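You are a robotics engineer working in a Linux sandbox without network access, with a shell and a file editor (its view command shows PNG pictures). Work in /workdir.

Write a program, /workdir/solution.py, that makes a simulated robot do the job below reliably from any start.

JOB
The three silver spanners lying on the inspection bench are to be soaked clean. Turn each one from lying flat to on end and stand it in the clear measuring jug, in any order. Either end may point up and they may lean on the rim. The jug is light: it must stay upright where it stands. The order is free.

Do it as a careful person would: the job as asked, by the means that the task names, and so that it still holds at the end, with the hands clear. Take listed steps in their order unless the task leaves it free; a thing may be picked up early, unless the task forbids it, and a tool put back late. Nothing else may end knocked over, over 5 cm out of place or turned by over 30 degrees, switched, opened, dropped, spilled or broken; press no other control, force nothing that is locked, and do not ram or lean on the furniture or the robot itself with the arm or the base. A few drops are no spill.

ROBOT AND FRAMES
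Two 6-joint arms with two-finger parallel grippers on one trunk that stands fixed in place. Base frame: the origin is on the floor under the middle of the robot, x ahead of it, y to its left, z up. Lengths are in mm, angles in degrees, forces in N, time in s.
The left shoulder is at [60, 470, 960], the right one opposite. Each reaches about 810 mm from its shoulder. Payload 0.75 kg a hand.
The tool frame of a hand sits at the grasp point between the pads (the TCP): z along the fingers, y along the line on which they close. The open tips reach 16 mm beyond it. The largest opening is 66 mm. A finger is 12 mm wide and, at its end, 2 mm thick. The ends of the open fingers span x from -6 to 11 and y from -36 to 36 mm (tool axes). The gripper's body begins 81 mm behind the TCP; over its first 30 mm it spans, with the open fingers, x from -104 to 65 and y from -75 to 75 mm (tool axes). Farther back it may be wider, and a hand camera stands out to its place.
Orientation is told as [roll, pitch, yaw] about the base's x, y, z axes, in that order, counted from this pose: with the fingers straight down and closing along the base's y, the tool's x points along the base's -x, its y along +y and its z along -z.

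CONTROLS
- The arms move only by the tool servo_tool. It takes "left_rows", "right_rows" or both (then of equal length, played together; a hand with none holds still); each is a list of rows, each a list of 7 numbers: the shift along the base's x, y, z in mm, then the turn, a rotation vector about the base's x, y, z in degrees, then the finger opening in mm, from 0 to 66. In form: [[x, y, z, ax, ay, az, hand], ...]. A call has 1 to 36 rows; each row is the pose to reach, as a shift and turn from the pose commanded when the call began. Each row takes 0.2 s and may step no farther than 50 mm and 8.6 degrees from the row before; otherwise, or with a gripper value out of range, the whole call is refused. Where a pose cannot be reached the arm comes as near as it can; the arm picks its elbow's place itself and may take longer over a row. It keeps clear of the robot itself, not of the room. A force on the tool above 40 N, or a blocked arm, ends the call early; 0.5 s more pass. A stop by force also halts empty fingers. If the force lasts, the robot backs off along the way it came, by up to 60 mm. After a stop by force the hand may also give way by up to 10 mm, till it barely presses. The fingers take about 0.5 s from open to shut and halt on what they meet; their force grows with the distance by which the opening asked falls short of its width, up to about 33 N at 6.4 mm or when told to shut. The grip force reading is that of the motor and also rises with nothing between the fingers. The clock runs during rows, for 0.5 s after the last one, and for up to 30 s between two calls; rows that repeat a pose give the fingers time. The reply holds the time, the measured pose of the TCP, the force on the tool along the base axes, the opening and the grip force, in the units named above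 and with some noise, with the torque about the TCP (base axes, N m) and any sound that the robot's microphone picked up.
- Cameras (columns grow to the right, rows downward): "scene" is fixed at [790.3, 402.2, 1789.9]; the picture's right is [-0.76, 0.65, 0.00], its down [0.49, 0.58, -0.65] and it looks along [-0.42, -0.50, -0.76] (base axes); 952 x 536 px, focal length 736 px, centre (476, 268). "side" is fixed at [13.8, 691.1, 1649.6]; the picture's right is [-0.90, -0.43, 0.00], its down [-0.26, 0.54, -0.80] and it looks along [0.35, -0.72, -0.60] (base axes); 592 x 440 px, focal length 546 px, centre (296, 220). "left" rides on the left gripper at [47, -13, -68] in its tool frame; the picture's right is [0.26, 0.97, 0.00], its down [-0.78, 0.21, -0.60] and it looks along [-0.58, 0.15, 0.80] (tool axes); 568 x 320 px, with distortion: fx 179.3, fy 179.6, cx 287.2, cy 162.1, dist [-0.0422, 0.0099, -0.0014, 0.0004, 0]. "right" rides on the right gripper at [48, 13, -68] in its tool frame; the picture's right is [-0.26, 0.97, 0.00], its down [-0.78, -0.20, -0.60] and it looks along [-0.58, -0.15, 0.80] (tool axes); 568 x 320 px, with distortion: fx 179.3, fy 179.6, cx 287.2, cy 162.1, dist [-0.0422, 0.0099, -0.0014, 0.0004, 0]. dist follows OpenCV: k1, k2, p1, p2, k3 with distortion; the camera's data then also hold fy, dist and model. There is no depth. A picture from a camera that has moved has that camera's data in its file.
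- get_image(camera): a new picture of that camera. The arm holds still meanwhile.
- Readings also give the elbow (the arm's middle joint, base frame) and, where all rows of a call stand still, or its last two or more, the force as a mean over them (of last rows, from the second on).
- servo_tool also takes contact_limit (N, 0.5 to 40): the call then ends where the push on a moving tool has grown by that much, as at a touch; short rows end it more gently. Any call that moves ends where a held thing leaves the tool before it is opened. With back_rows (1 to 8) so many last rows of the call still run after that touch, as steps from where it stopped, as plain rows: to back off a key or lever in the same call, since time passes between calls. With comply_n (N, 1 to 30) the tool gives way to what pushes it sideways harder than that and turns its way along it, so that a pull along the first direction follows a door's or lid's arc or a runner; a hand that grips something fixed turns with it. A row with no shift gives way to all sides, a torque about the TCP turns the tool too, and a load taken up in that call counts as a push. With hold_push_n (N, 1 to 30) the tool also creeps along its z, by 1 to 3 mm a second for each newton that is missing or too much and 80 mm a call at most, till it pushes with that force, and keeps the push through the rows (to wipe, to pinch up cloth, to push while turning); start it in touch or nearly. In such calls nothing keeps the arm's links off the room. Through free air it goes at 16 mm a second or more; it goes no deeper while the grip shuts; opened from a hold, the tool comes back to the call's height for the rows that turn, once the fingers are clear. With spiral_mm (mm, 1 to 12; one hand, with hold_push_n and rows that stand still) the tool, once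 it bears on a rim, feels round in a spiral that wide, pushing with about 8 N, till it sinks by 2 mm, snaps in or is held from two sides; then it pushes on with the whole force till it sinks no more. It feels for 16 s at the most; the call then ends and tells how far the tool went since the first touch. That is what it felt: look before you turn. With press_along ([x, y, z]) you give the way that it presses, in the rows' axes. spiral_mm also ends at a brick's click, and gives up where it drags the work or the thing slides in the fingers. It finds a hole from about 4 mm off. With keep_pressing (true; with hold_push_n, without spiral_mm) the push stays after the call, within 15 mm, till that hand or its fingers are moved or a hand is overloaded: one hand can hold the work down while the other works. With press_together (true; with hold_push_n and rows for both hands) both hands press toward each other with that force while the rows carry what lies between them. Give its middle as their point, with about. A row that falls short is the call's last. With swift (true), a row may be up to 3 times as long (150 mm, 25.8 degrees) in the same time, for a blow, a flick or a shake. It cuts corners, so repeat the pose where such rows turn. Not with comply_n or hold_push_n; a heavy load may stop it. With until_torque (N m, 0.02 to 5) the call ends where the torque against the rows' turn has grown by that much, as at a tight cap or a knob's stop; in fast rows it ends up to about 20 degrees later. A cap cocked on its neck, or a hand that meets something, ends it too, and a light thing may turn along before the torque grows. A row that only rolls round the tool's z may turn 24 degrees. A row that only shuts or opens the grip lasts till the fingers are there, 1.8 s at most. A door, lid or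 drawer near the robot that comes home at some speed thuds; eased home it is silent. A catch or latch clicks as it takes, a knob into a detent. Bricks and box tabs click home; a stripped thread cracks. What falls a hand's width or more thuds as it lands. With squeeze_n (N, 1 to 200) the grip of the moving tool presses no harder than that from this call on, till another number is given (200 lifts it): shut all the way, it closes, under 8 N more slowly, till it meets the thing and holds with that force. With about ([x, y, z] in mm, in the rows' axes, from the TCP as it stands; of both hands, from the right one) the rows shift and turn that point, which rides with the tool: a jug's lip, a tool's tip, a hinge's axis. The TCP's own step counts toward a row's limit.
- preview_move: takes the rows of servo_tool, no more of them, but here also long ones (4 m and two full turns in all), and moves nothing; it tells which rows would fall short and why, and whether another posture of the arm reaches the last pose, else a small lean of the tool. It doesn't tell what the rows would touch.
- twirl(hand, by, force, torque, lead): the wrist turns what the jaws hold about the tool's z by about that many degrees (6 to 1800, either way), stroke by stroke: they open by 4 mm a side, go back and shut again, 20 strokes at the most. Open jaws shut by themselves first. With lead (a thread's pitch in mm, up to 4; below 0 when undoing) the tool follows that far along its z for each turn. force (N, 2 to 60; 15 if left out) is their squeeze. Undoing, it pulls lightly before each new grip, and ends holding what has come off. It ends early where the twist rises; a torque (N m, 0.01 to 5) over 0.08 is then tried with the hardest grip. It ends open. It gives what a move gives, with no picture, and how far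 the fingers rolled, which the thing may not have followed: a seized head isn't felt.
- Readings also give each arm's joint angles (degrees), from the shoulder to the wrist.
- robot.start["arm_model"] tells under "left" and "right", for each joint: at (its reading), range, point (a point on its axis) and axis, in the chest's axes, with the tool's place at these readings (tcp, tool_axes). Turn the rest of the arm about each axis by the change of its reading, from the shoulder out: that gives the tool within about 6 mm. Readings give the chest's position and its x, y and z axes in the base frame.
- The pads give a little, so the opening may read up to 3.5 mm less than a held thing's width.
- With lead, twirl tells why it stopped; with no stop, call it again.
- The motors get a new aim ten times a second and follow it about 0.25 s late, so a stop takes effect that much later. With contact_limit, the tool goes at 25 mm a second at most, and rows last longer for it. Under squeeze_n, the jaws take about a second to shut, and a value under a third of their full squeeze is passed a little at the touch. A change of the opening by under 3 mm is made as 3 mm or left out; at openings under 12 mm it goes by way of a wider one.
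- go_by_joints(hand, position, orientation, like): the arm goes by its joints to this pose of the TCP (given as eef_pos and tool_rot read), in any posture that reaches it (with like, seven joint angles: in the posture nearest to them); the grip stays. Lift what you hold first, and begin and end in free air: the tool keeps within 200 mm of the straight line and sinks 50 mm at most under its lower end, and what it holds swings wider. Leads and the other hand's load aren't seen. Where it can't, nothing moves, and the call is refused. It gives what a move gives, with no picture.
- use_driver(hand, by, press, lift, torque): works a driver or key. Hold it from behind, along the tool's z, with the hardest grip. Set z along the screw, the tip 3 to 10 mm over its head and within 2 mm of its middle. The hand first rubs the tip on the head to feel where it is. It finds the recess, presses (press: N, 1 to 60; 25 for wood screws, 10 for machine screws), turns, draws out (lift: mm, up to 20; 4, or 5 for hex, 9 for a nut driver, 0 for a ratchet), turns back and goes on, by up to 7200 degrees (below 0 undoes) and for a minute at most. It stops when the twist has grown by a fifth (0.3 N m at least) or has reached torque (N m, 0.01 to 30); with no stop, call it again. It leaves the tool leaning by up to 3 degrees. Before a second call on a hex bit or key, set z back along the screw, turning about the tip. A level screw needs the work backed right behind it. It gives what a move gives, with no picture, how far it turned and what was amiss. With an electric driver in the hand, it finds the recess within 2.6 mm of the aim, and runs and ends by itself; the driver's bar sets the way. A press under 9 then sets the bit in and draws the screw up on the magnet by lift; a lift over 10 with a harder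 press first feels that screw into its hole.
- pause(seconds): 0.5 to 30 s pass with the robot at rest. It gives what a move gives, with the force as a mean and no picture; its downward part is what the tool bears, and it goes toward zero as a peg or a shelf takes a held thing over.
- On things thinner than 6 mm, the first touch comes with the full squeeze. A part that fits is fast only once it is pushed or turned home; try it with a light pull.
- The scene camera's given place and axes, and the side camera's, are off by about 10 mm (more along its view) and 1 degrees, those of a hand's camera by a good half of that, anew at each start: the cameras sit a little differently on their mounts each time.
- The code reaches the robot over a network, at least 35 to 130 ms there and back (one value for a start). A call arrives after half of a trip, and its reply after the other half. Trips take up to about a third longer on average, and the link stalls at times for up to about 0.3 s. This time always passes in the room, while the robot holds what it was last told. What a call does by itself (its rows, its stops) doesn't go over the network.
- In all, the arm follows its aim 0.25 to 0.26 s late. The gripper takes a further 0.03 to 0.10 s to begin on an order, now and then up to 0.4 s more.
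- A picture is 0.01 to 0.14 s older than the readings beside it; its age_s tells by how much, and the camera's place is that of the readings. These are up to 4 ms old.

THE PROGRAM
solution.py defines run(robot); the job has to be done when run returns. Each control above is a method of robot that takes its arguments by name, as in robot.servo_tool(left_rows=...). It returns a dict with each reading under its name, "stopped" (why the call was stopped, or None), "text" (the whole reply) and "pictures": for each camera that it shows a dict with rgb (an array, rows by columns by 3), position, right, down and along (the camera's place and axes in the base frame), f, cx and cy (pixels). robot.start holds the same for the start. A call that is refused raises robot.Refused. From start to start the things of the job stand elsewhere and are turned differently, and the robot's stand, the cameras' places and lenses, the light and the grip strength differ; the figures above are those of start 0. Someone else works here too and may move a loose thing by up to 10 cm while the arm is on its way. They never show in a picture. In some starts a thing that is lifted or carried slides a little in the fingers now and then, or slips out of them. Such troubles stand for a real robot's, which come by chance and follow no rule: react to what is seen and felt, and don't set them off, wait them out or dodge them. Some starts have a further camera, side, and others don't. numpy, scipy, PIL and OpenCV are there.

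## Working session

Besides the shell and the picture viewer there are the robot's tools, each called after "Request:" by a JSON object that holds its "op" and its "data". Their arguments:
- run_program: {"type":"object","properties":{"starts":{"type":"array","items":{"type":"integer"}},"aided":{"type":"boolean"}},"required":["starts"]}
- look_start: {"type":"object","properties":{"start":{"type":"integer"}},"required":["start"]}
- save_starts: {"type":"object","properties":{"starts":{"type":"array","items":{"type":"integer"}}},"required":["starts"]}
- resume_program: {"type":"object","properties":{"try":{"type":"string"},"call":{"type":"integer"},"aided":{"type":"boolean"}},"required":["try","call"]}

Start 0 reads:
t: 0.0
left_eef_pos: [300.7, 470.4, 1188.1]
left_tool_rot: [0.0, 0.3, 0.0]
left_ft_force: [0.1, 0.6, 0.5]
left_moment: [0.01, 0.08, 0.02]
left_opening: 65.9
left_finger_force: 0.1
left_joint angles: [-0.1, -17.1, 0.0, 82.8, 0.0, 114.7, -0.2]
left_elbow: [28.9, 469.9, 1264.0]
right_eef_pos: [295.9, -195.0, 1192.4]
right_tool_rot: [-0.3, 0.3, 0.2]
right_ft_force: [0.5, 1.0, -0.2]
right_moment: [0.03, 0.0, 0.0]
right_opening: 65.9
right_finger_force: 0.0
right_joint angles: [49.3, 7.9, 0.0, 53.6, 0.1, 119.0, 49.1]
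right_elbow: [125.0, -394.0, 1248.9]
chest position: [-0.0, 0.0, 960.1]
chest axes: [[1.0, 0.0, 0.0], [0.0, 1.0, 0.0], [0.0, 0.0, 1.0]]
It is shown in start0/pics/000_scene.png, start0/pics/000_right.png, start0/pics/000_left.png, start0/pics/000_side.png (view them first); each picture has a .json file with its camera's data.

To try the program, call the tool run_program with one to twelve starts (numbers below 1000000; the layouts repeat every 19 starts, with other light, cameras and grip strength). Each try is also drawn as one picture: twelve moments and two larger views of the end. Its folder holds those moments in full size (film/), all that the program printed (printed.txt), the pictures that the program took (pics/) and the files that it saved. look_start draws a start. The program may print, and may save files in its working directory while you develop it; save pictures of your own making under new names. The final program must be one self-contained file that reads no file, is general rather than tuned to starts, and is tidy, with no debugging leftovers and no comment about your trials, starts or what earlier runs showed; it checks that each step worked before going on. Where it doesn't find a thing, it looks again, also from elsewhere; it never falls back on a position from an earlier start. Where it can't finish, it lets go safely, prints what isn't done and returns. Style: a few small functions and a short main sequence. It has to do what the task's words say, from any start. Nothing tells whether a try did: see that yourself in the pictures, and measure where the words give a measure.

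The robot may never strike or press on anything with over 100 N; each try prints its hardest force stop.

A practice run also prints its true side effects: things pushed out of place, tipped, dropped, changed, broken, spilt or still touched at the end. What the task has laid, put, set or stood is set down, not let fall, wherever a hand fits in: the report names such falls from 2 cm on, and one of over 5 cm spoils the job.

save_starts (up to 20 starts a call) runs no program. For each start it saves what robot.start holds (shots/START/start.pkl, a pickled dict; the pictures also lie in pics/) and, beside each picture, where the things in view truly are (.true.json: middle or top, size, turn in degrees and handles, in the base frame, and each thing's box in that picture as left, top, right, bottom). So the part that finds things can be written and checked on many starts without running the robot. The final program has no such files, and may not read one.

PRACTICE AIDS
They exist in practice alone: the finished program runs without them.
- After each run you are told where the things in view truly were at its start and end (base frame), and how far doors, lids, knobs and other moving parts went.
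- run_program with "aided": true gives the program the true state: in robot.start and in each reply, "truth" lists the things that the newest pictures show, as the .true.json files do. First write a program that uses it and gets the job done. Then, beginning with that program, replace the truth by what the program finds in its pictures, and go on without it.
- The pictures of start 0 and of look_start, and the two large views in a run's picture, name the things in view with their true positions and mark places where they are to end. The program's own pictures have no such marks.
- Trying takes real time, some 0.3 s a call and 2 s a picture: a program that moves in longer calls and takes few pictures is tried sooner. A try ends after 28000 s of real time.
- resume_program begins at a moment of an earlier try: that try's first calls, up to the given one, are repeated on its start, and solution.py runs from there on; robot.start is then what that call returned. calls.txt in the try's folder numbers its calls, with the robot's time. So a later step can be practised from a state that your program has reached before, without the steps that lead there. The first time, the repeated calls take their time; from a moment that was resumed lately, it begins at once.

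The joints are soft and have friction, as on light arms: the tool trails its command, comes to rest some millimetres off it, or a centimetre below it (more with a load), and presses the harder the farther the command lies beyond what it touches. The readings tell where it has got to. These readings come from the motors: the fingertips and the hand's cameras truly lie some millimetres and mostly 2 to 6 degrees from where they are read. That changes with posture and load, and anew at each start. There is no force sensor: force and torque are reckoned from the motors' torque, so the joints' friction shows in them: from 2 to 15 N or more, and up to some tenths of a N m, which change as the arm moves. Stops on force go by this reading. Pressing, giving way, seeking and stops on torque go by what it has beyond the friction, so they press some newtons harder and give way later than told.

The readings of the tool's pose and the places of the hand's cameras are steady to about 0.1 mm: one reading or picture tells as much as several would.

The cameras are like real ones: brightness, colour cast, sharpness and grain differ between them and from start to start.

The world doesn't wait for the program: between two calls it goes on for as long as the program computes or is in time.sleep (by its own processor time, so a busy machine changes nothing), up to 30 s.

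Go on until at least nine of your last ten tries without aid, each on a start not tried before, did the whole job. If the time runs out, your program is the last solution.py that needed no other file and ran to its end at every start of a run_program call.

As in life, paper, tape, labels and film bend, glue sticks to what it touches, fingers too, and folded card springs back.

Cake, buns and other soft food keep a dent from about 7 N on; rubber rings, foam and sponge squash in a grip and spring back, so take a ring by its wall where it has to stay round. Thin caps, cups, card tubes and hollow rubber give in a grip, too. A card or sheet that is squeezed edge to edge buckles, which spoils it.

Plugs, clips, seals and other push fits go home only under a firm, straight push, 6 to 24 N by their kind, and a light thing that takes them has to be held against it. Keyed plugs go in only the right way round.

```bash
cd /workdir; ls -laR . | head -50; cat start0/pics/*.json; nproc; python3 -V
```

```text
.:
total 16
drwxr-xr-x  4 agent agent 4096 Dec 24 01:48 .
drwxr-xr-x 22 root  root  4096 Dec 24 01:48 ..
drwxr-xr-x  2 agent agent 4096 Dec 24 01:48 pics
drwxr-xr-x  3 agent agent 4096 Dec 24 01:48 start0

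./pics:
total 8
drwxr-xr-x 2 agent agent 4096 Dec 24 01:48 .
drwxr-xr-x 4 agent agent 4096 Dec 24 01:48 ..

./start0:
total 12
drwxr-xr-x 3 agent agent 4096 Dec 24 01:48 .
drwxr-xr-x 4 agent agent 4096 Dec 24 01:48 ..
drwxr-xr-x 2 agent agent 4096 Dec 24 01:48 pics

./start0/pics:
total 1504
drwxr-xr-x 2 agent agent   4096 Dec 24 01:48 .
drwxr-xr-x 3 agent agent   4096 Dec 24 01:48 ..
-rw-r--r-- 1 agent agent    274 Jan  1  1970 000_left.json
-rw-r--r-- 1 agent agent 277773 Jan  1  1970 000_left.png
-rw-r--r-- 1 agent agent    276 Jan  1  1970 000_right.json
-rw-r--r-- 1 agent agent 245384 Jan  1  1970 000_right.png
-rw-r--r-- 1 agent agent    194 Jan  1  1970 000_scene.json
-rw-r--r-- 1 agent agent 611308 Jan  1  1970 000_scene.png
-rw-r--r-- 1 agent agent    195 Jan  1  1970 000_side.json
-rw-r--r-- 1 agent agent 374320 Jan  1  1970 000_side.png
{"position": [252.9, 457.6, 1256.2], "right": [-0.2566, 0.9665, 0.002], "down": [0.7795, 0.2057, 0.5918], "along": [0.5715, 0.1534, -0.8061], "f": 179.3, "cx": 287.2, "cy": 162.1, "fy": 179.6, "dist": [-0.0422, 0.0099, -0.0014, 0.0004, 0], "model": "radial", "age_s": 0.108}{"position": [249.6, -183.0, 1260.4], "right": [0.251, 0.968, -0.0064], "down": [0.7803, -0.1984, 0.5931], "along": [0.5728, -0.1539, -0.8051], "f": 179.3, "cx": 287.2, "cy": 162.1, "fy": 179.6, "dist": [-0.0422, 0.0099, -0.0014, 0.0004, 0], "model": "radial", "age_s": 0.103}{"position": [790.3, 402.2, 1789.9], "right": [-0.7634, 0.646, 0.0], "down": [0.4896, 0.5786, -0.6524], "along": [-0.4214, -0.498, -0.7579], "f": 736.3, "cx": 476.0, "cy": 268.0, "age_s": 0.112}{"position": [13.8, 691.1, 1649.6], "right": [-0.9007, -0.4345, 0.0], "down": [-0.2591, 0.5371, -0.8028], "along": [0.3488, -0.723, -0.5963], "f": 545.9, "cx": 296.0, "cy": 220.0, "age_s": 0.127}2
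Python 3.13.15
```

View /workdir/start0/pics/000_scene.png

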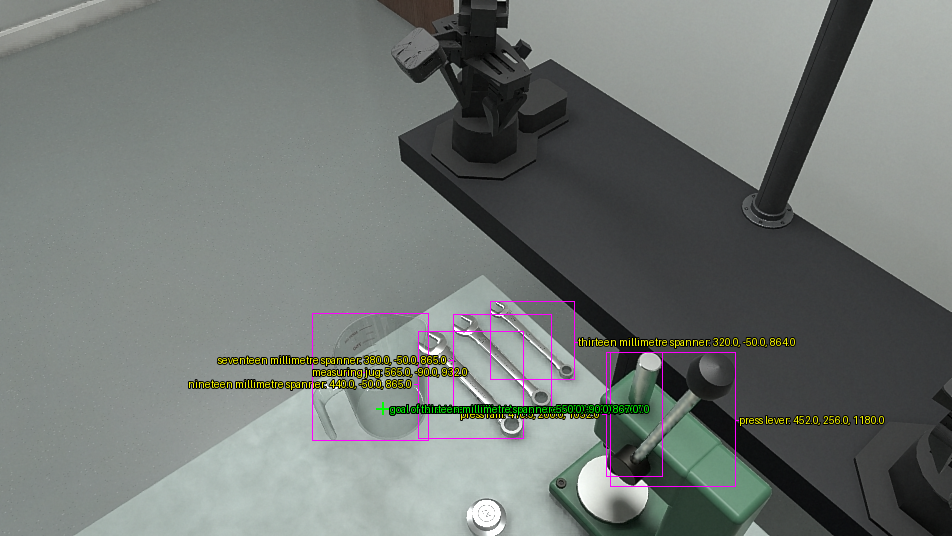

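View /workdir/start0/pics/000_right.png

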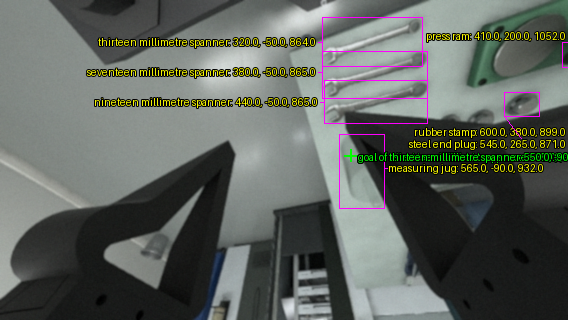

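View /workdir/start0/pics/000_left.png

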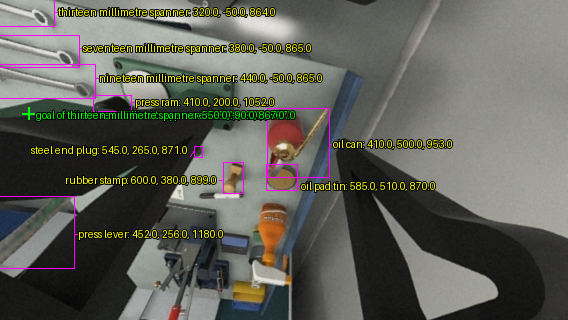

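View /workdir/start0/pics/000_side.png

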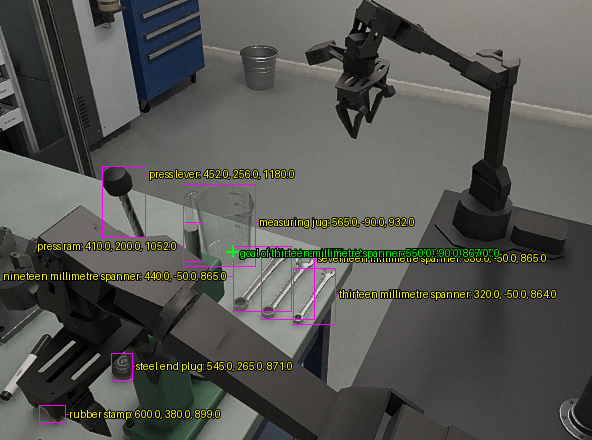

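Request:
{"op": "save_starts", "data": {"starts": [0,1,2,3,4,5,6,7,8,9,10,11,12,13,14,15,16,17,18,19]}}

```text
shots/0: start.pkl, pics/000_scene.true.json, pics/000_right.true.json, pics/000_left.true.json, pics/000_side.true.json
shots/1: start.pkl, pics/000_scene.true.json, pics/000_right.true.json, pics/000_left.true.json, pics/000_side.true.json
shots/2: start.pkl, pics/000_scene.true.json, pics/000_right.true.json, pics/000_left.true.json, pics/000_side.true.json
shots/3: start.pkl, pics/000_scene.true.json, pics/000_right.true.json, pics/000_left.true.json, pics/000_side.true.json
shots/4: start.pkl, pics/000_scene.true.json, pics/000_right.true.json, pics/000_left.true.json, pics/000_side.true.json
shots/5: start.pkl, pics/000_scene.true.json, pics/000_right.true.json, pics/000_left.true.json, pics/000_side.true.json
shots/6: start.pkl, pics/000_scene.true.json, pics/000_right.true.json, pics/000_left.true.json, pics/000_side.true.json
shots/7: start.pkl, pics/000_scene.true.json, pics/000_right.true.json, pics/000_left.true.json, pics/000_side.true.json
shots/8: start.pkl, pics/000_scene.true.json, pics/000_right.true.json, pics/000_left.true.json, pics/000_side.true.json
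shots/9: start.pkl, pics/000_scene.true.json, pics/000_right.true.json, pics/000_left.true.json, pics/000_side.true.json
shots/10: start.pkl, pics/000_scene.true.json, pics/000_right.true.json, pics/000_left.true.json, pics/000_side.true.json
shots/11: start.pkl, pics/000_scene.true.json, pics/000_right.true.json, pics/000_left.true.json, pics/000_side.true.json
shots/12: start.pkl, pics/000_scene.true.json, pics/000_right.true.json, pics/000_left.true.json, pics/000_side.true.json
shots/13: start.pkl, pics/000_scene.true.json, pics/000_right.true.json, pics/000_left.true.json, pics/000_side.true.json
shots/14: start.pkl, pics/000_scene.true.json, pics/000_right.true.json, pics/000_left.true.json, pics/000_side.true.json
shots/15: start.pkl, pics/000_scene.true.json, pics/000_right.true.json, pics/000_left.true.json, pics/000_side.true.json
shots/16: start.pkl, pics/000_scene.true.json, pics/000_right.true.json, pics/000_left.true.json, pics/000_side.true.json
shots/17: start.pkl, pics/000_scene.true.json, pics/000_right.true.json, pics/000_left.true.json, pics/000_side.true.json
shots/18: start.pkl, pics/000_scene.true.json, pics/000_right.true.json, pics/000_left.true.json, pics/000_side.true.json
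shots/19: start.pkl, pics/000_scene.true.json, pics/000_right.true.json, pics/000_left.true.json, pics/000_side.true.json
```

```bash
cd /workdir; ls shots/0/pics; cat shots/0/pics/000_scene.true.json; echo; python3 -c "
import pickle
d=pickle.load(open('shots/0/start.pkl','rb'))
for k,v in d.items():
    if k=='pictures':
        for c,p in v.items(): print(c,{a:(b if a!='rgb' else b.shape) for a,b in p.items()})
    else: print(k,v)
"; pip list 2>/dev/null
```

```text
000_left.json
000_left.png
000_left.true.json
000_right.json
000_right.png
000_right.true.json
000_scene.json
000_scene.png
000_scene.true.json
000_side.json
000_side.png
000_side.true.json
{"time_s": 0.0, "things": [{"name": "nineteen millimetre spanner", "centre": [440.0, -50.0, 865.0], "size": [216.0, 43.0, 12.0], "yaw": -90.0, "tilt": 1, "foot_top_z": [858.0, 872.0], "handles": [[439.0, -51.0, 865.0]], "box": [418, 331, 523, 438]}, {"name": "measuring jug", "centre": [565.0, -90.0, 932.0], "size": [173.0, 120.0, 145.0], "yaw": 0.0, "tilt": 0, "foot_top_z": [860.0, 1005.0], "handles": [[645.0, -90.0, 940.0]], "box": [312, 313, 428, 440]}, {"name": "seventeen millimetre spanner", "centre": [380.0, -50.0, 865.0], "size": [202.0, 39.0, 11.0], "yaw": -90.0, "tilt": 1, "foot_top_z": [858.0, 871.0], "handles": [[379.0, -51.0, 865.0]], "box": [453, 314, 551, 410]}, {"name": "thirteen millimetre spanner", "centre": [320.0, -50.0, 864.0], "size": [175.0, 30.0, 9.0], "yaw": -90.0, "tilt": 1, "foot_top_z": [858.0, 869.0], "handles": [[319.0, -51.0, 864.0]], "box": [490, 301, 574, 379]}, {"name": "press lever", "centre": [452.0, 256.0, 1180.0], "handles": [[452.0, 277.0, 1290.0]], "moves": "turns", "axis": [1.0, 0.0, 0.0], "pivot": [452.0, 235.0, 1070.0], "now": -0.0, "shut_open": [0.0, 100.0], "box": [610, 352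, 735, 486]}, {"name": "oil can", "centre": [410.0, 500.0, 953.0], "size": [186.0, 78.0, 186.0], "yaw": -15.0, "tilt": 0, "foot_top_z": [860.0, 1046.0], "handles": [[498.0, 476.0, 920.0]]}, {"name": "press ram", "centre": [410.0, 200.0, 1052.0], "moves": "slides", "axis": [0.0, 0.0, -1.0], "now": -0.0, "shut_open": [0.0, 60.0], "box": [606, 352, 662, 476]}, {"name": "oil pad tin", "centre": [585.0, 510.0, 870.0], "size": [86.0, 86.0, 21.0], "yaw": -90.0, "tilt": 0, "foot_top_z": [860.0, 881.0]}, {"name": "rubber stamp", "centre": [600.0, 380.0, 899.0], "size": [62.0, 32.0, 78.0], "yaw": -10.0, "tilt": 0, "foot_top_z": [860.0, 938.0], "handles": [[600.0, 380.0, 921.0]]}, {"name": "steel end plug", "centre": [545.0, 265.0, 871.0], "size": [50.0, 50.0, 22.0], "yaw": 50.0, "tilt": 0, "foot_top_z": [860.0, 882.0]}]}
stopped None
text t: 0.0
left_eef_pos: [300.7, 470.4, 1188.1]
left_tool_rot: [0.0, 0.3, 0.0]
left_ft_force: [0.1, 0.6, 0.5]
left_moment: [0.01, 0.08, 0.02]
left_opening: 65.9
left_finger_force: 0.1
left_joint angles: [-0.1, -17.1, 0.0, 82.8, 0.0, 114.7, -0.2]
left_elbow: [28.9, 469.9, 1264.0]
right_eef_pos: [295.9, -195.0, 1192.4]
right_tool_rot: [-0.3, 0.3, 0.2]
right_ft_force: [0.5, 1.0, -0.2]
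right_moment: [0.03, 0.0, 0.0]
right_opening: 65.9
right_finger_force: 0.0
right_joint angles: [49.3, 7.9, 0.0, 53.6, 0.1, 119.0, 49.1]
right_elbow: [125.0, -394.0, 1248.9]
chest position: [-0.0, 0.0, 960.1]
chest axes: [[1.0, 0.0, 0.0], [0.0, 1.0, 0.0], [0.0, 0.0, 1.0]]
t 0.0
left_eef_pos [300.7, 470.4, 1188.1]
left_tool_rot [0.0, 0.3, 0.0]
left_ft_force [0.1, 0.6, 0.5]
left_moment [0.01, 0.08, 0.02]
left_opening 65.9
left_finger_force 0.1
left_joint angles [-0.1, -17.1, 0.0, 82.8, 0.0, 114.7, -0.2]
left_elbow [28.9, 469.9, 1264.0]
right_eef_pos [295.9, -195.0, 1192.4]
right_tool_rot [-0.3, 0.3, 0.2]
right_ft_force [0.5, 1.0, -0.2]
right_moment [0.03, 0.0, 0.0]
right_opening 65.9
right_finger_force 0.0
right_joint angles [49.3, 7.9, 0.0, 53.6, 0.1, 119.0, 49.1]
right_elbow [125.0, -394.0, 1248.9]
chest position [-0.0, 0.0, 960.1]
chest axes [[1.0, 0.0, 0.0], [0.0, 1.0, 0.0], [0.0, 0.0, 1.0]]
scene {'position': array([ 790.3,  402.2, 1789.9]), 'right': array([-0.7634,  0.646 ,  0.    ]), 'down': array([ 0.4896,  0.5786, -0.6524]), 'along': array([-0.4214, -0.498 , -0.7579]), 'f': 736.3, 'cx': 476.0, 'cy': 268.0, 'age_s': 0.112, 'rgb': (536, 952, 3)}
right {'position': array([ 249.6, -183. , 1260.4]), 'right': array([ 0.251 ,  0.968 , -0.0064]), 'down': array([ 0.7803, -0.1984,  0.5931]), 'along': array([ 0.5728, -0.1539, -0.8051]), 'f': 179.3, 'cx': 287.2, 'cy': 162.1, 'fy': 179.6, 'dist': array([-0.0422,  0.0099, -0.0014,  0.0004,  0.    ]), 'model': 'radial', 'age_s': 0.103, 'rgb': (320, 568, 3)}
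left {'position': array([ 252.9,  457.6, 1256.2]), 'right': array([-0.2566,  0.9665,  0.002 ]), 'down': array([0.7795, 0.2057, 0.5918]), 'along': array([ 0.5715,  0.1534, -0.8061]), 'f': 179.3, 'cx': 287.2, 'cy': 162.1, 'fy': 179.6, 'dist': array([-0.0422,  0.0099, -0.0014,  0.0004,  0.    ]), 'model': 'radial', 'age_s': 0.108, 'rgb': (320, 568, 3)}
side {'position': array([  13.8,  691.1, 1649.6]), 'right': array([-0.9007, -0.4345,  0.    ]), 'down': array([-0.2591,  0.5371, -0.8028]), 'along': array([ 0.3488, -0.723 , -0.5963]), 'f': 545.9, 'cx': 296.0, 'cy': 220.0, 'age_s': 0.127, 'rgb': (440, 592, 3)}
arm_model {'left': {'at': [-0.11, -17.11, 0.0, 82.75, 0.03, 114.75, -0.18], 'range': [[-175.0, 175.0], [-104.0, 70.0], [0.0, 0.0], [2.0, 178.0], [-175.0, 175.0], [-105.0, 126.0], [-175.0, 175.0]], 'point': [[60.0, 470.0, -48.0], [60.0, 470.0, 0.0], [60.0, 470.0, 0.0], [28.7, 469.9, 304.2], [210.9, 470.3, 386.7], [302.0, 470.5, 428.0], [301.3, 470.4, 323.2]], 'axis': [[0.0, 0.0, -1.0], [-0.0019, 1.0, 0.0], [0.0, 0.0, 0.0], [-0.0019, 1.0, 0.0], [-0.911, -0.0017, -0.4124], [-0.0017, 1.0, -0.0005], [0.0069, 0.0005, 1.0]], 'slides': [False, False, False, False, False, False, False], 'tcp': [300.7, 470.4, 228.2], 'tool_axes': [[-1.0, 0.0007, 0.0061], [0.0007, 1.0, -0.0005], [-0.0061, -0.0005, -1.0]]}, 'right': {'at': [49.31, 7.94, 0.0, 53.56, 0.08, 119.0, 49.09], 'range': [[-175.0, 175.0], [-104.0, 70.0], [0.0, 0.0], [2.0, 178.0], [-175.0, 175.0], [-105.0, 126.0], [-175.0, 175.0]], 'point': [[60.0, -470.0, -48.1], [60.0, -470.0, 0.0], [60.0, -470.0, 0.0], [125.5, -393.9, 288.9], [240.1, -260.6, 384.3], [297.4, -193.9, 432.0], [296.7, -194.6, 327.3]], 'axis': [[0.0, 0.0, 1.0], [-0.7582, 0.652, 0.0], [0.0, 0.0, 0.0], [-0.7582, 0.652, 0.0], [0.573, 0.6664, 0.4771], [-0.7587, 0.6515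, 0.0012], [-0.0067, -0.0059, -1.0]], 'slides': [False, False, False, False, False, False, False], 'tcp': [296.1, -195.1, 232.3], 'tool_axes': [[-1.0, -0.0036, 0.0059], [-0.0037, 1.0, -0.0059], [-0.0059, -0.0059, -1.0]]}}
```

```bash
cd /workdir; cat > summ.py <<'E'
import pickle,json,sys,glob
for s in map(int,sys.argv[1:]):
    d=pickle.load(open(f'shots/{s}/start.pkl','rb'))
    T={}
    for f in glob.glob(f'shots/{s}/pics/*.true.json'):
        for t in json.load(open(f))['things']: T[t['name']]=t
    print('==',s,list(d['pictures']),d['left_eef_pos'],d['right_eef_pos'],d['chest position'],d['pictures']['scene']['position'],d['pictures']['scene']['f'], d['arm_model']['right']['point'][0])
    print('   ',' | '.join(f"{n.split()[0][:5]+n.split()[-1][:3]} {[int(x) for x in t['centre']]} {t.get('yaw','')}" for n,t in sorted(T.items()) if any(k in n for k in['spanner','jug','press'])), [n for n in T if not any(k in n for k in['spanner','jug','press','oil','stamp','plug'])])
E
python3 summ.py $(seq 0 19)
python3 -c "
from PIL import Image
for k in range(2):
    W=Image.new('RGB',(3*634,4*357))
    for i in range(10):
        W.paste(Image.open(f'shots/{k*10+i}/pics/000_scene.png').resize((634,357)),((i%3)*634,(i//3)*357))
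    W.save(f'/tmp/m{k}.png')
"
```

```text
== 0 ['scene', 'right', 'left', 'side'] [300.7, 470.4, 1188.1] [295.9, -195.0, 1192.4] [-0.0, 0.0, 960.1] [ 790.3  402.2 1789.9] 736.3 [60.0, -470.0, -48.1]
    measujug [565, -90, 932] 0.0 | ninetspa [440, -50, 865] -90.0 | presslev [452, 256, 1180]  | pressram [410, 200, 1052]  | sevenspa [380, -50, 865] -90.0 | thirtspa [320, -50, 864] -90.0 []
== 1 ['scene', 'right', 'left', 'side'] [300.9, 469.8, 1189.6] [254.3, -139.7, 1191.8] [-0.1, 0.0, 959.9] [  61.3  699.8 1692.9] 657.5 [60.0, -470.0, -48.0]
    measujug [515, -40, 932] 0.0 | ninetspa [390, 0, 865] -90.0 | presslev [402, 306, 1180]  | pressram [360, 250, 1052]  | sevenspa [330, 0, 865] -90.0 | thirtspa [270, 0, 864] -90.0 ['degreaser spray bottle trigger']
== 2 ['scene', 'right', 'left', 'side'] [300.9, 470.3, 1190.9] [304.7, -446.5, 1193.7] [0.2, -0.0, 960.0] [ 879.   822.5 1914.6] 736.3 [60.0, -470.0, -48.0]
    measujug [477, -321, 932] -45.0 | ninetspa [417, -205, 865] -135.0 | sevenspa [375, -163, 865] -135.0 | thirtspa [332, -120, 864] -135.0 []
== 3 ['scene', 'right', 'left', 'side'] [300.6, 470.3, 1189.7] [289.5, -302.7, 1192.7] [0.0, -0.0, 960.0] [ 777.1  658.5 1601.1] 736.3 [60.0, -470.0, -48.0]
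    measujug [477, -321, 932] -45.0 | ninetspa [417, -205, 865] -135.0 | pressram [573, -7, 1052]  | sevenspa [375, -163, 865] -135.0 | thirtspa [332, -120, 864] -135.0 []
== 4 ['scene', 'right', 'left', 'side'] [265.3, 118.8, 1191.3] [300.6, -470.2, 1158.3] [-0.0, 0.0, 959.9] [ 619.7 -661.  1720.9] 736.3 [60.0, -470.0, -48.1]
    measujug [615, 10, 932] 0.0 | ninetspa [490, 50, 865] -90.0 | presslev [502, 356, 1180]  | pressram [460, 300, 1052]  | sevenspa [430, 50, 865] -90.0 | thirtspa [370, 50, 864] -90.0 []
== 5 ['scene', 'right', 'left', 'side'] [300.6, 470.0, 1191.3] [306.4, -415.8, 1193.3] [-0.1, 0.1, 960.0] [ 503.7  736.4 1629.4] 627.1 [60.0, -470.0, -48.0]
    measujug [477, -321, 932] -45.0 | ninetspa [417, -205, 865] -135.0 | sevenspa [375, -163, 865] -135.0 | thirtspa [332, -120, 864] -135.0 []
== 6 ['scene', 'right', 'left', 'side'] [263.3, 121.4, 1191.4] [300.5, -470.2, 1158.1] [0.0, 0.1, 960.0] [ 794.7 -469.3 1705.2] 736.3 [60.0, -470.0, -48.1]
    measujug [565, -40, 932] 0.0 | ninetspa [440, 0, 865] -90.0 | presslev [452, 306, 1180]  | pressram [410, 250, 1052]  | sevenspa [380, 0, 865] -90.0 | thirtspa [320, 0, 864] -90.0 []
== 7 ['scene', 'right', 'left', 'side'] [281.9, 309.3, 1218.4] [300.8, -469.7, 1158.7] [-0.1, 0.1, 960.0] [ 670.7 -524.6 1733. ] 736.3 [60.0, -470.0, -48.1]
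    measujug [515, 110, 932] 0.0 | ninetspa [390, 150, 865] -90.0 | presslev [402, 456, 1180]  | pressram [360, 400, 1052]  | sevenspa [330, 150, 865] -90.0 | thirtspa [270, 150, 864] -90.0 []
== 8 ['scene', 'right', 'left', 'side'] [301.1, 470.0, 1190.0] [289.2, -205.1, 1192.3] [0.2, 0.0, 960.0] [1057.2   86.8 1587.3] 714.4 [60.0, -470.0, -48.0]
    measujug [565, -90, 932] 0.0 | ninetspa [440, -50, 865] -90.0 | presslev [452, 256, 1180]  | pressram [410, 200, 1052]  | sevenspa [380, -50, 865] -90.0 | thirtspa [320, -50, 864] -90.0 []
== 9 ['scene', 'right', 'left', 'side'] [300.9, 470.3, 1191.6] [255.7, -137.3, 1192.2] [-0.1, -0.2, 959.8] [ 765.6  499.5 1753.1] 736.3 [60.0, -470.0, -48.0]
    measujug [515, -90, 932] 0.0 | ninetspa [390, -50, 865] -90.0 | presslev [402, 256, 1180]  | pressram [360, 200, 1052]  | sevenspa [330, -50, 865] -90.0 | thirtspa [270, -50, 864] -90.0 ['degreaser spray bottle trigger']
== 10 ['scene', 'right', 'left', 'side'] [256.5, 135.1, 1191.8] [300.7, -470.6, 1158.0] [-0.0, 0.2, 960.0] [ 388.4 -757.3 1667.6] 736.3 [60.0, -470.0, -48.1]
    measujug [565, 10, 932] 0.0 | ninetspa [440, 50, 865] -90.0 | presslev [452, 356, 1180]  | pressram [410, 300, 1052]  | sevenspa [380, 50, 865] -90.0 | thirtspa [320, 50, 864] -90.0 []
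== 11 ['scene', 'right', 'left', 'side'] [301.0, 470.4, 1185.5] [265.4, -117.1, 1190.2] [-0.1, 0.0, 960.0] [  10.3  690.3 1705.4] 688.4 [60.0, -470.0, -48.1]
    measujug [515, -40, 932] 0.0 | ninetspa [390, 0, 865] -90.0 | presslev [402, 306, 1180]  | pressram [360, 250, 1052]  | sevenspa [330, 0, 865] -90.0 | thirtspa [270, 0, 864] -90.0 ['degreaser spray bottle trigger']
== 12 ['scene', 'right', 'left', 'side'] [300.9, 469.9, 1188.9] [301.2, -187.9, 1192.0] [0.1, -0.1, 960.0] [  48.7  628.7 1735.1] 586.9 [60.0, -470.0, -48.0]
    measujug [565, -90, 932] 0.0 | ninetspa [440, -50, 865] -90.0 | presslev [452, 256, 1180]  | pressram [410, 200, 1052]  | sevenspa [380, -50, 865] -90.0 | thirtspa [320, -50, 864] -90.0 []
== 13 ['scene', 'right', 'left', 'side'] [301.3, 291.5, 1192.7] [300.2, -469.8, 1158.3] [-0.0, -0.0, 960.0] [-246.5  265.1 1633. ] 648.6 [60.0, -470.0, -48.1]
    measujug [515, 110, 932] 0.0 | ninetspa [390, 150, 865] -90.0 | presslev [402, 456, 1180]  | pressram [360, 400, 1052]  | sevenspa [330, 150, 865] -90.0 | thirtspa [270, 150, 864] -90.0 []
== 14 ['scene', 'right', 'left', 'side'] [300.9, 469.8, 1189.0] [298.7, -190.8, 1192.2] [0.2, 0.2, 960.0] [ 934.2  520.6 1607.1] 736.3 [60.0, -470.0, -48.0]
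    measujug [565, -90, 932] 0.0 | ninetspa [440, -50, 865] -90.0 | presslev [452, 256, 1180]  | pressram [410, 200, 1052]  | sevenspa [380, -50, 865] -90.0 | thirtspa [320, -50, 864] -90.0 []
== 15 ['scene', 'right', 'left', 'side'] [300.8, 470.0, 1190.0] [302.2, -185.7, 1192.7] [-0.0, -0.0, 959.9] [ 778.4  604.5 1689.3] 736.3 [60.0, -470.0, -48.0]
    measujug [565, -90, 932] 0.0 | ninetspa [440, -50, 865] -90.0 | presslev [452, 256, 1180]  | pressram [410, 200, 1052]  | sevenspa [380, -50, 865] -90.0 | thirtspa [320, -50, 864] -90.0 []
== 16 ['scene', 'right', 'left', 'side'] [294.5, 196.9, 1191.9] [300.5, -470.5, 1158.3] [0.1, 0.0, 959.9] [ 826.8 -680.2 1593. ] 736.3 [60.0, -470.0, -48.1]
    measujug [615, 60, 932] 0.0 | ninetspa [490, 100, 865] -90.0 | presslev [502, 406, 1180]  | pressram [460, 350, 1052]  | sevenspa [430, 100, 865] -90.0 | thirtspa [370, 100, 864] -90.0 []
== 17 ['scene', 'right', 'left', 'side'] [300.5, 469.7, 1190.2] [256.5, -136.0, 1192.7] [0.0, 0.1, 959.9] [ 684.  -799.9 1780.5] 736.3 [60.0, -470.0, -48.0]
    measujug [565, -90, 932] 0.0 | ninetspa [440, -50, 865] -90.0 | presslev [452, 256, 1180]  | pressram [410, 200, 1052]  | sevenspa [380, -50, 865] -90.0 | thirtspa [320, -50, 864] -90.0 []
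== 18 ['scene', 'right', 'left', 'side'] [311.5, 279.2, 1192.7] [300.6, -470.6, 1158.4] [0.0, 0.0, 960.1] [ 690.6 -634.4 1656.5] 736.3 [60.0, -470.0, -48.1]
    measujug [515, 110, 932] 0.0 | ninetspa [390, 150, 865] -90.0 | presslev [402, 456, 1180]  | pressram [360, 400, 1052]  | sevenspa [330, 150, 865] -90.0 | thirtspa [270, 150, 864] -90.0 []
== 19 ['scene', 'right', 'left', 'side'] [301.0, 470.2, 1188.1] [259.0, -131.6, 1192.1] [-0.1, -0.0, 960.1] [ 958.   169.7 1728.6] 736.3 [60.0, -470.0, -48.1]
    measujug [565, -90, 932] 0.0 | ninetspa [440, -50, 865] -90.0 | presslev [452, 256, 1180]  | pressram [410, 200, 1052]  | sevenspa [380, -50, 865] -90.0 | thirtspa [320, -50, 864] -90.0 []
```

View /tmp/m0.png

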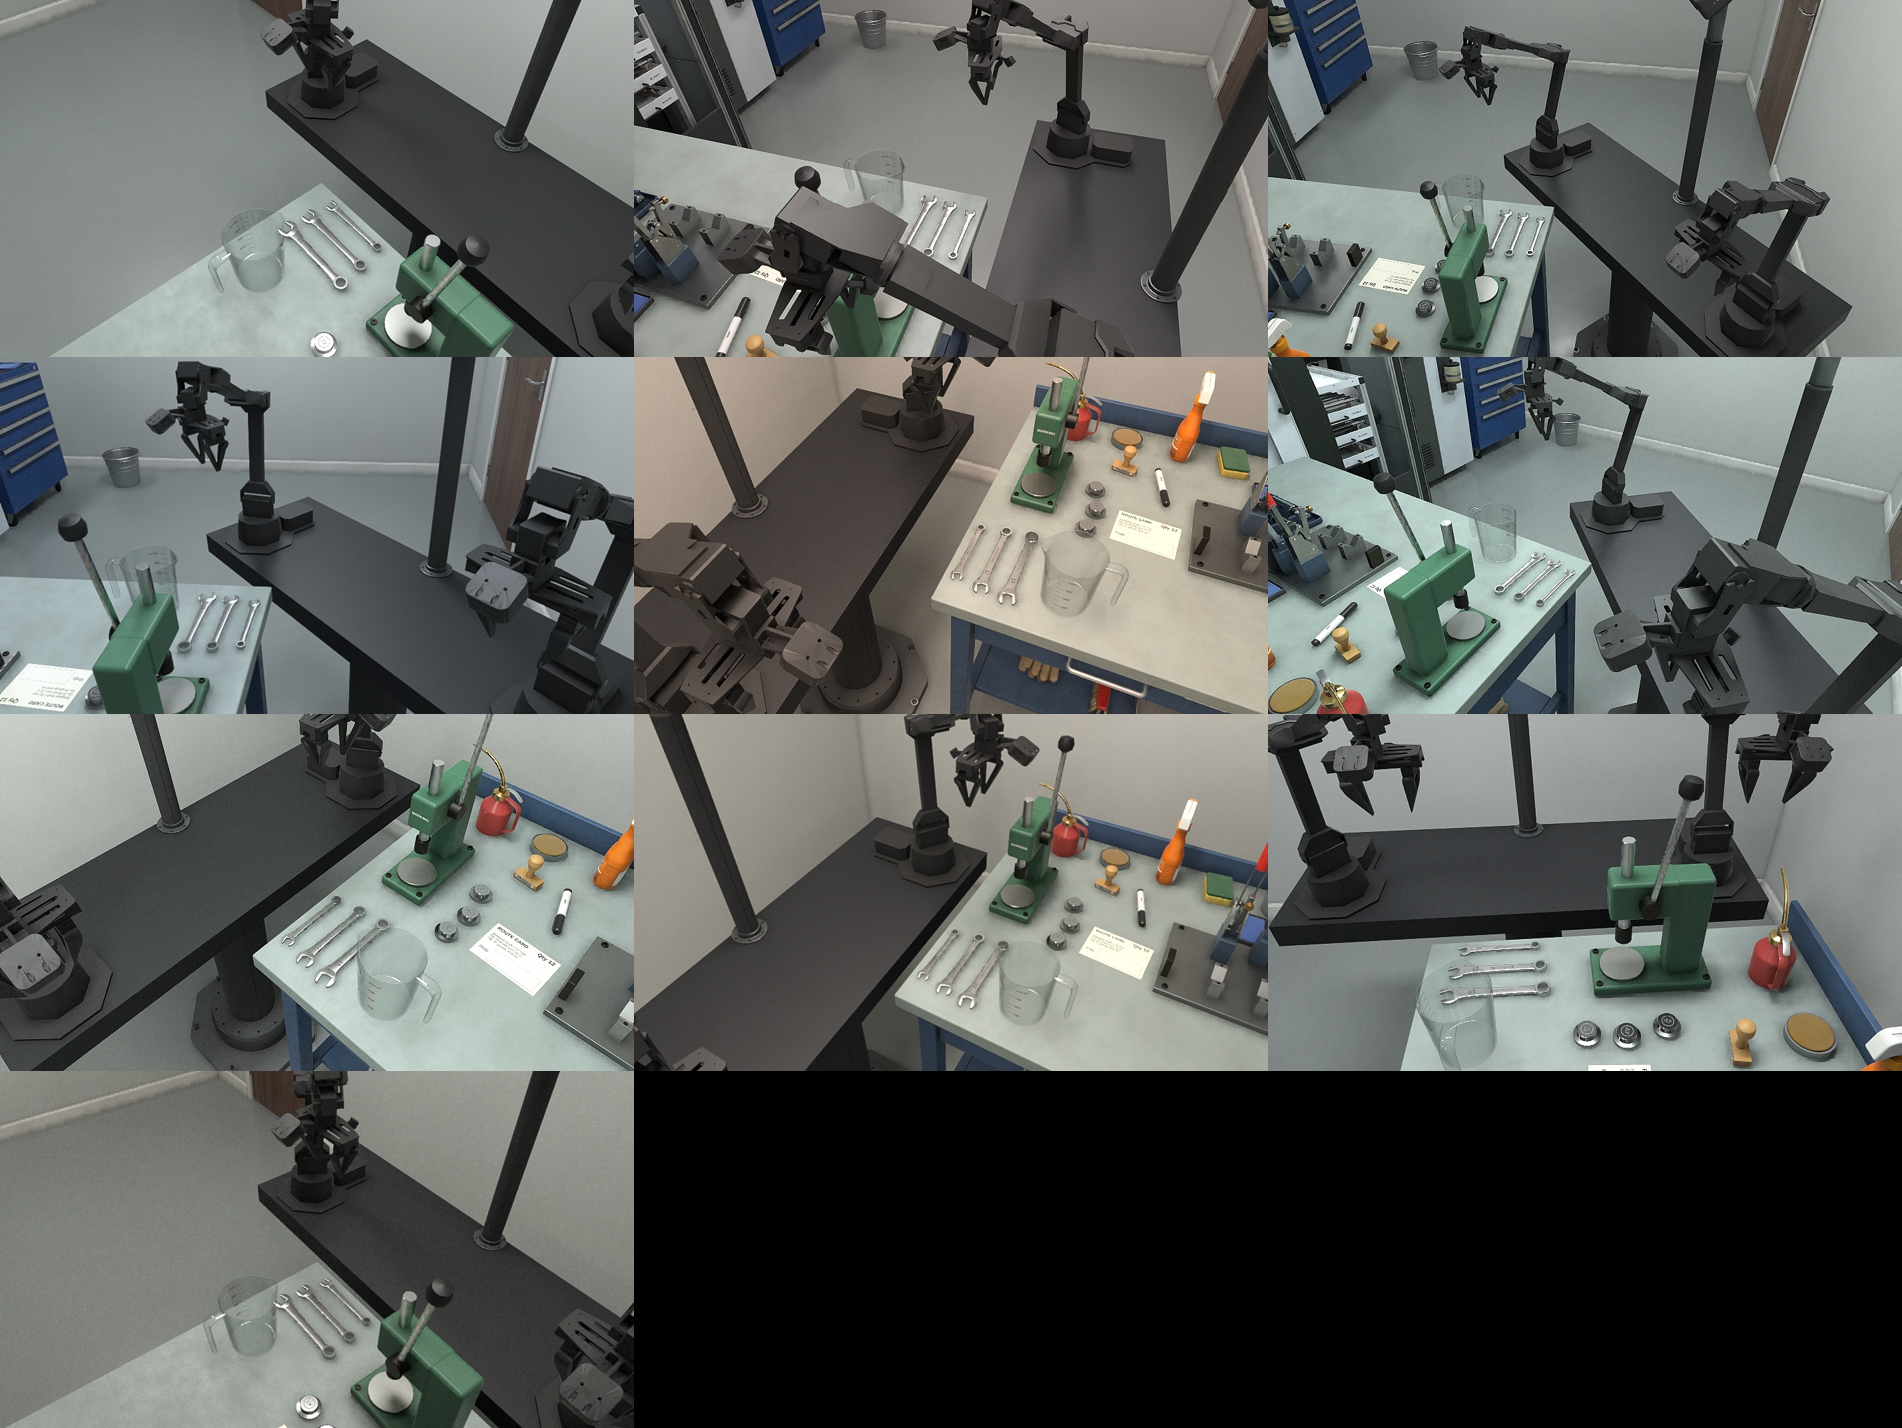

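View /tmp/m1.png

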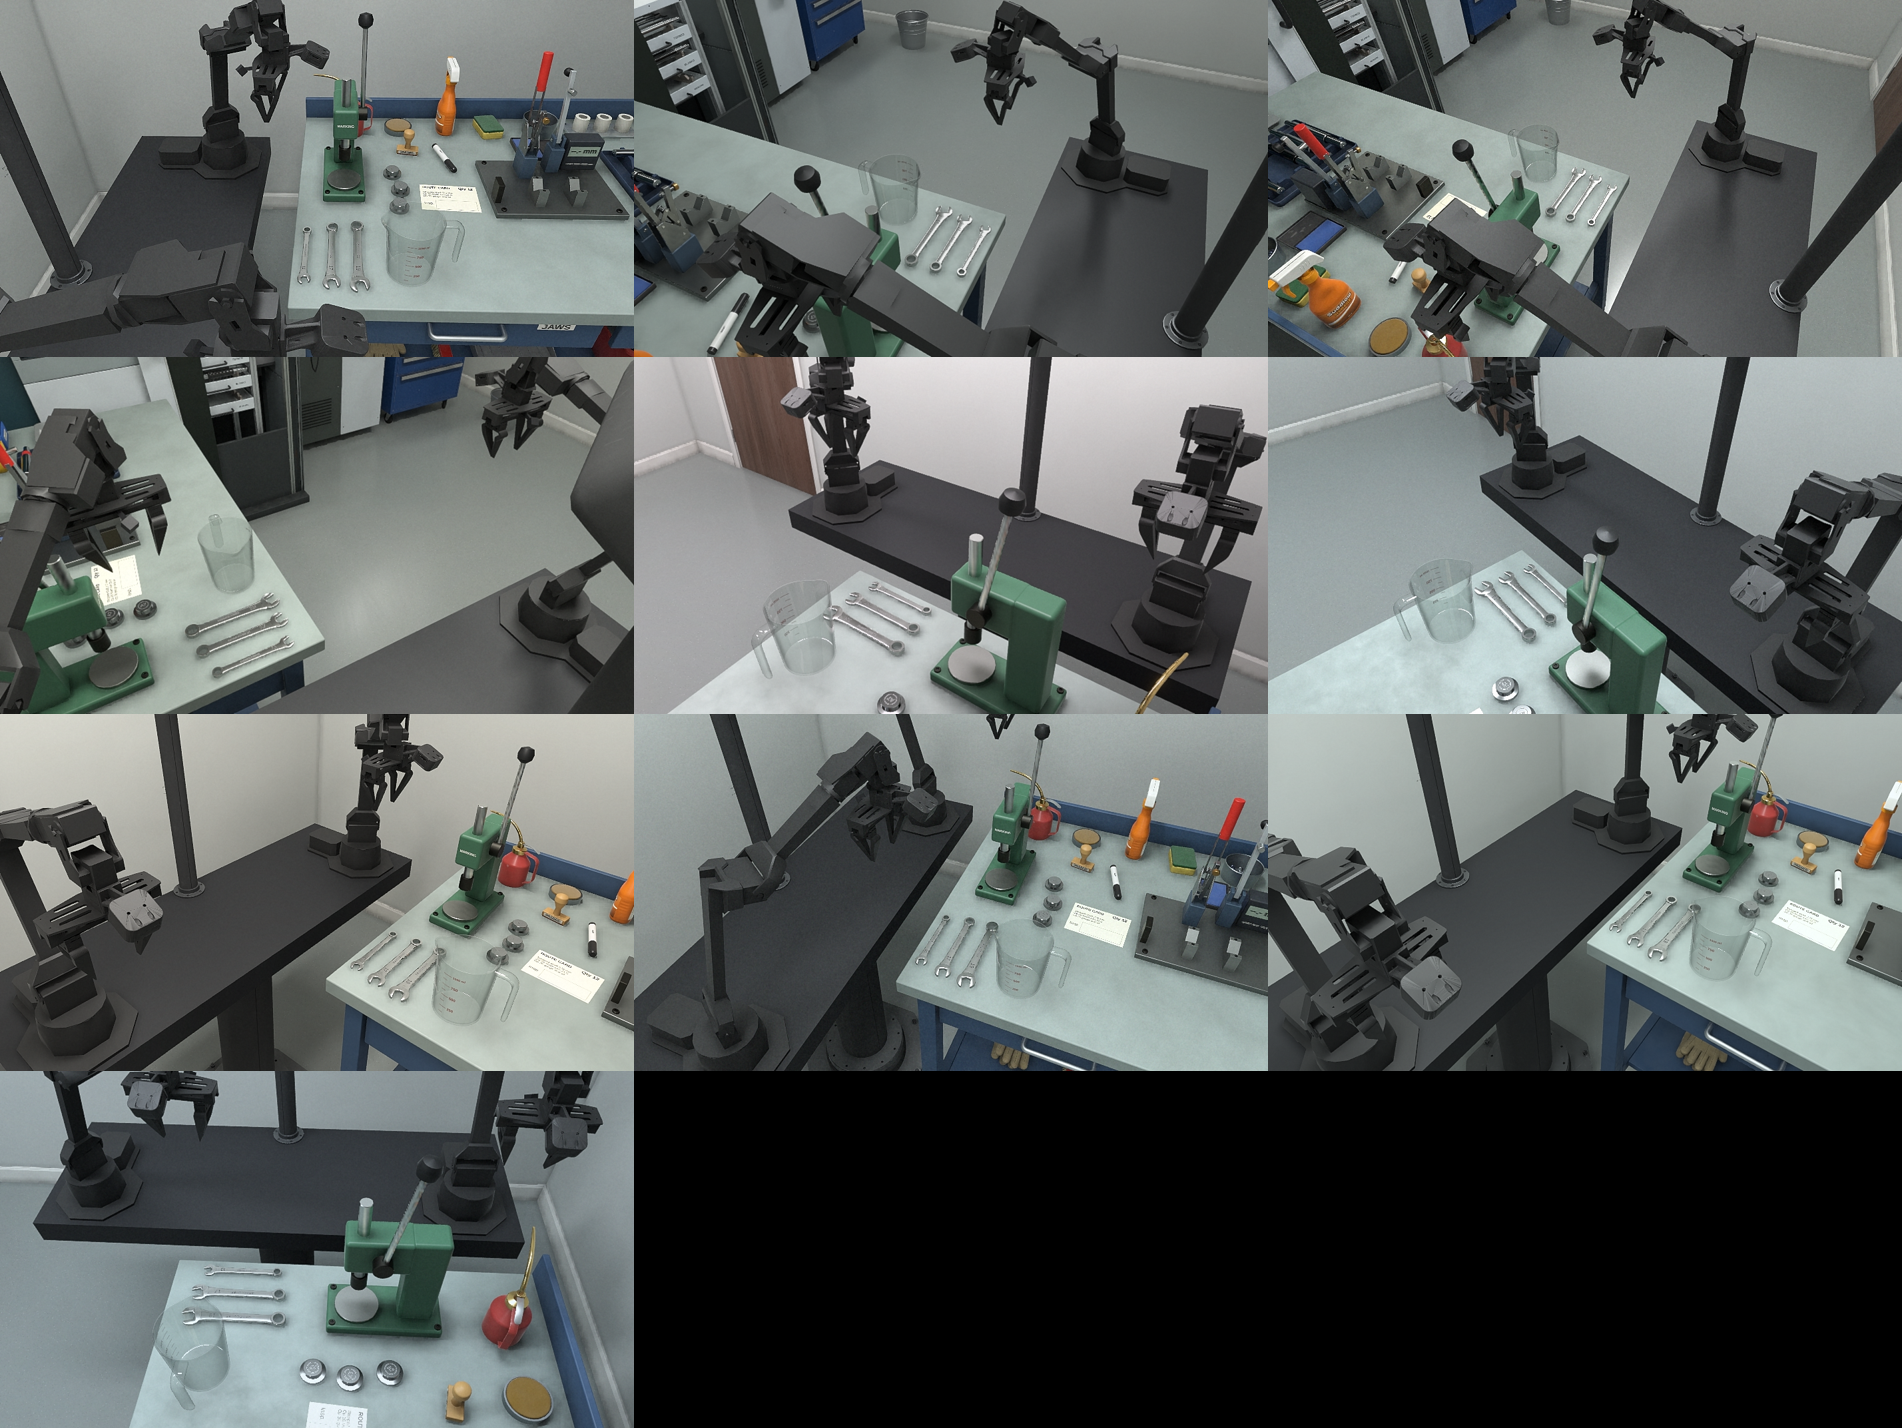

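Request:
{"op": "save_starts", "data": {"starts": [100,101,102,103,104,105,106,107,108,109,110,111,112,113,114,115,116,117,118,119]}}

```text
shots/100: start.pkl, pics/000_scene.true.json, pics/000_right.true.json, pics/000_left.true.json, pics/000_side.true.json
shots/101: start.pkl, pics/000_scene.true.json, pics/000_right.true.json, pics/000_left.true.json, pics/000_side.true.json
shots/102: start.pkl, pics/000_scene.true.json, pics/000_right.true.json, pics/000_left.true.json, pics/000_side.true.json
shots/103: start.pkl, pics/000_scene.true.json, pics/000_right.true.json, pics/000_left.true.json, pics/000_side.true.json
shots/104: start.pkl, pics/000_scene.true.json, pics/000_right.true.json, pics/000_left.true.json, pics/000_side.true.json
shots/105: start.pkl, pics/000_scene.true.json, pics/000_right.true.json, pics/000_left.true.json, pics/000_side.true.json
shots/106: start.pkl, pics/000_scene.true.json, pics/000_right.true.json, pics/000_left.true.json, pics/000_side.true.json
shots/107: start.pkl, pics/000_scene.true.json, pics/000_right.true.json, pics/000_left.true.json, pics/000_side.true.json
shots/108: start.pkl, pics/000_scene.true.json, pics/000_right.true.json, pics/000_left.true.json, pics/000_side.true.json
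shots/109: start.pkl, pics/000_scene.true.json, pics/000_right.true.json, pics/000_left.true.json, pics/000_side.true.json
shots/110: start.pkl, pics/000_scene.true.json, pics/000_right.true.json, pics/000_left.true.json, pics/000_side.true.json
shots/111: start.pkl, pics/000_scene.true.json, pics/000_right.true.json, pics/000_left.true.json, pics/000_side.true.json
shots/112: start.pkl, pics/000_scene.true.json, pics/000_right.true.json, pics/000_left.true.json, pics/000_side.true.json
shots/113: start.pkl, pics/000_scene.true.json, pics/000_right.true.json, pics/000_left.true.json, pics/000_side.true.json
shots/114: start.pkl, pics/000_scene.true.json, pics/000_right.true.json, pics/000_left.true.json, pics/000_side.true.json
shots/115: start.pkl, pics/000_scene.true.json, pics/000_right.true.json, pics/000_left.true.json, pics/000_side.true.json
shots/116: start.pkl, pics/000_scene.true.json, pics/000_right.true.json, pics/000_left.true.json, pics/000_side.true.json
shots/117: start.pkl, pics/000_scene.true.json, pics/000_right.true.json, pics/000_left.true.json, pics/000_side.true.json
shots/118: start.pkl, pics/000_scene.true.json, pics/000_right.true.json, pics/000_left.true.json, pics/000_side.true.json
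shots/119: start.pkl, pics/000_scene.true.json, pics/000_right.true.json, pics/000_left.true.json, pics/000_side.true.json
```

Request:
{"op": "save_starts", "data": {"starts": [5000,5001,5002,5003,5004,5005,5006,5007,5008,5009,5010,5011,5012,5013,5014,5015,5016,5017,5018,5019]}}

```text
shots/5000: start.pkl, pics/000_scene.true.json, pics/000_right.true.json, pics/000_left.true.json, pics/000_side.true.json
shots/5001: start.pkl, pics/000_scene.true.json, pics/000_right.true.json, pics/000_left.true.json, pics/000_side.true.json
shots/5002: start.pkl, pics/000_scene.true.json, pics/000_right.true.json, pics/000_left.true.json, pics/000_side.true.json
shots/5003: start.pkl, pics/000_scene.true.json, pics/000_right.true.json, pics/000_left.true.json, pics/000_side.true.json
shots/5004: start.pkl, pics/000_scene.true.json, pics/000_right.true.json, pics/000_left.true.json, pics/000_side.true.json
shots/5005: start.pkl, pics/000_scene.true.json, pics/000_right.true.json, pics/000_left.true.json, pics/000_side.true.json
shots/5006: start.pkl, pics/000_scene.true.json, pics/000_right.true.json, pics/000_left.true.json, pics/000_side.true.json
shots/5007: start.pkl, pics/000_scene.true.json, pics/000_right.true.json, pics/000_left.true.json, pics/000_side.true.json
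shots/5008: start.pkl, pics/000_scene.true.json, pics/000_right.true.json, pics/000_left.true.json, pics/000_side.true.json
shots/5009: start.pkl, pics/000_scene.true.json, pics/000_right.true.json, pics/000_left.true.json, pics/000_side.true.json
shots/5010: start.pkl, pics/000_scene.true.json, pics/000_right.true.json, pics/000_left.true.json, pics/000_side.true.json
shots/5011: start.pkl, pics/000_scene.true.json, pics/000_right.true.json, pics/000_left.true.json, pics/000_side.true.json
shots/5012: start.pkl, pics/000_scene.true.json, pics/000_right.true.json, pics/000_left.true.json, pics/000_side.true.json
shots/5013: start.pkl, pics/000_scene.true.json, pics/000_right.true.json, pics/000_left.true.json, pics/000_side.true.json
shots/5014: start.pkl, pics/000_scene.true.json, pics/000_right.true.json, pics/000_left.true.json, pics/000_side.true.json
shots/5015: start.pkl, pics/000_scene.true.json, pics/000_right.true.json, pics/000_left.true.json, pics/000_side.true.json
shots/5016: start.pkl, pics/000_scene.true.json, pics/000_right.true.json, pics/000_left.true.json, pics/000_side.true.json
shots/5017: start.pkl, pics/000_scene.true.json, pics/000_right.true.json, pics/000_left.true.json, pics/000_side.true.json
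shots/5018: start.pkl, pics/000_scene.true.json, pics/000_right.true.json, pics/000_left.true.json, pics/000_side.true.json
shots/5019: start.pkl, pics/000_scene.true.json, pics/000_right.true.json, pics/000_left.true.json, pics/000_side.true.json
```

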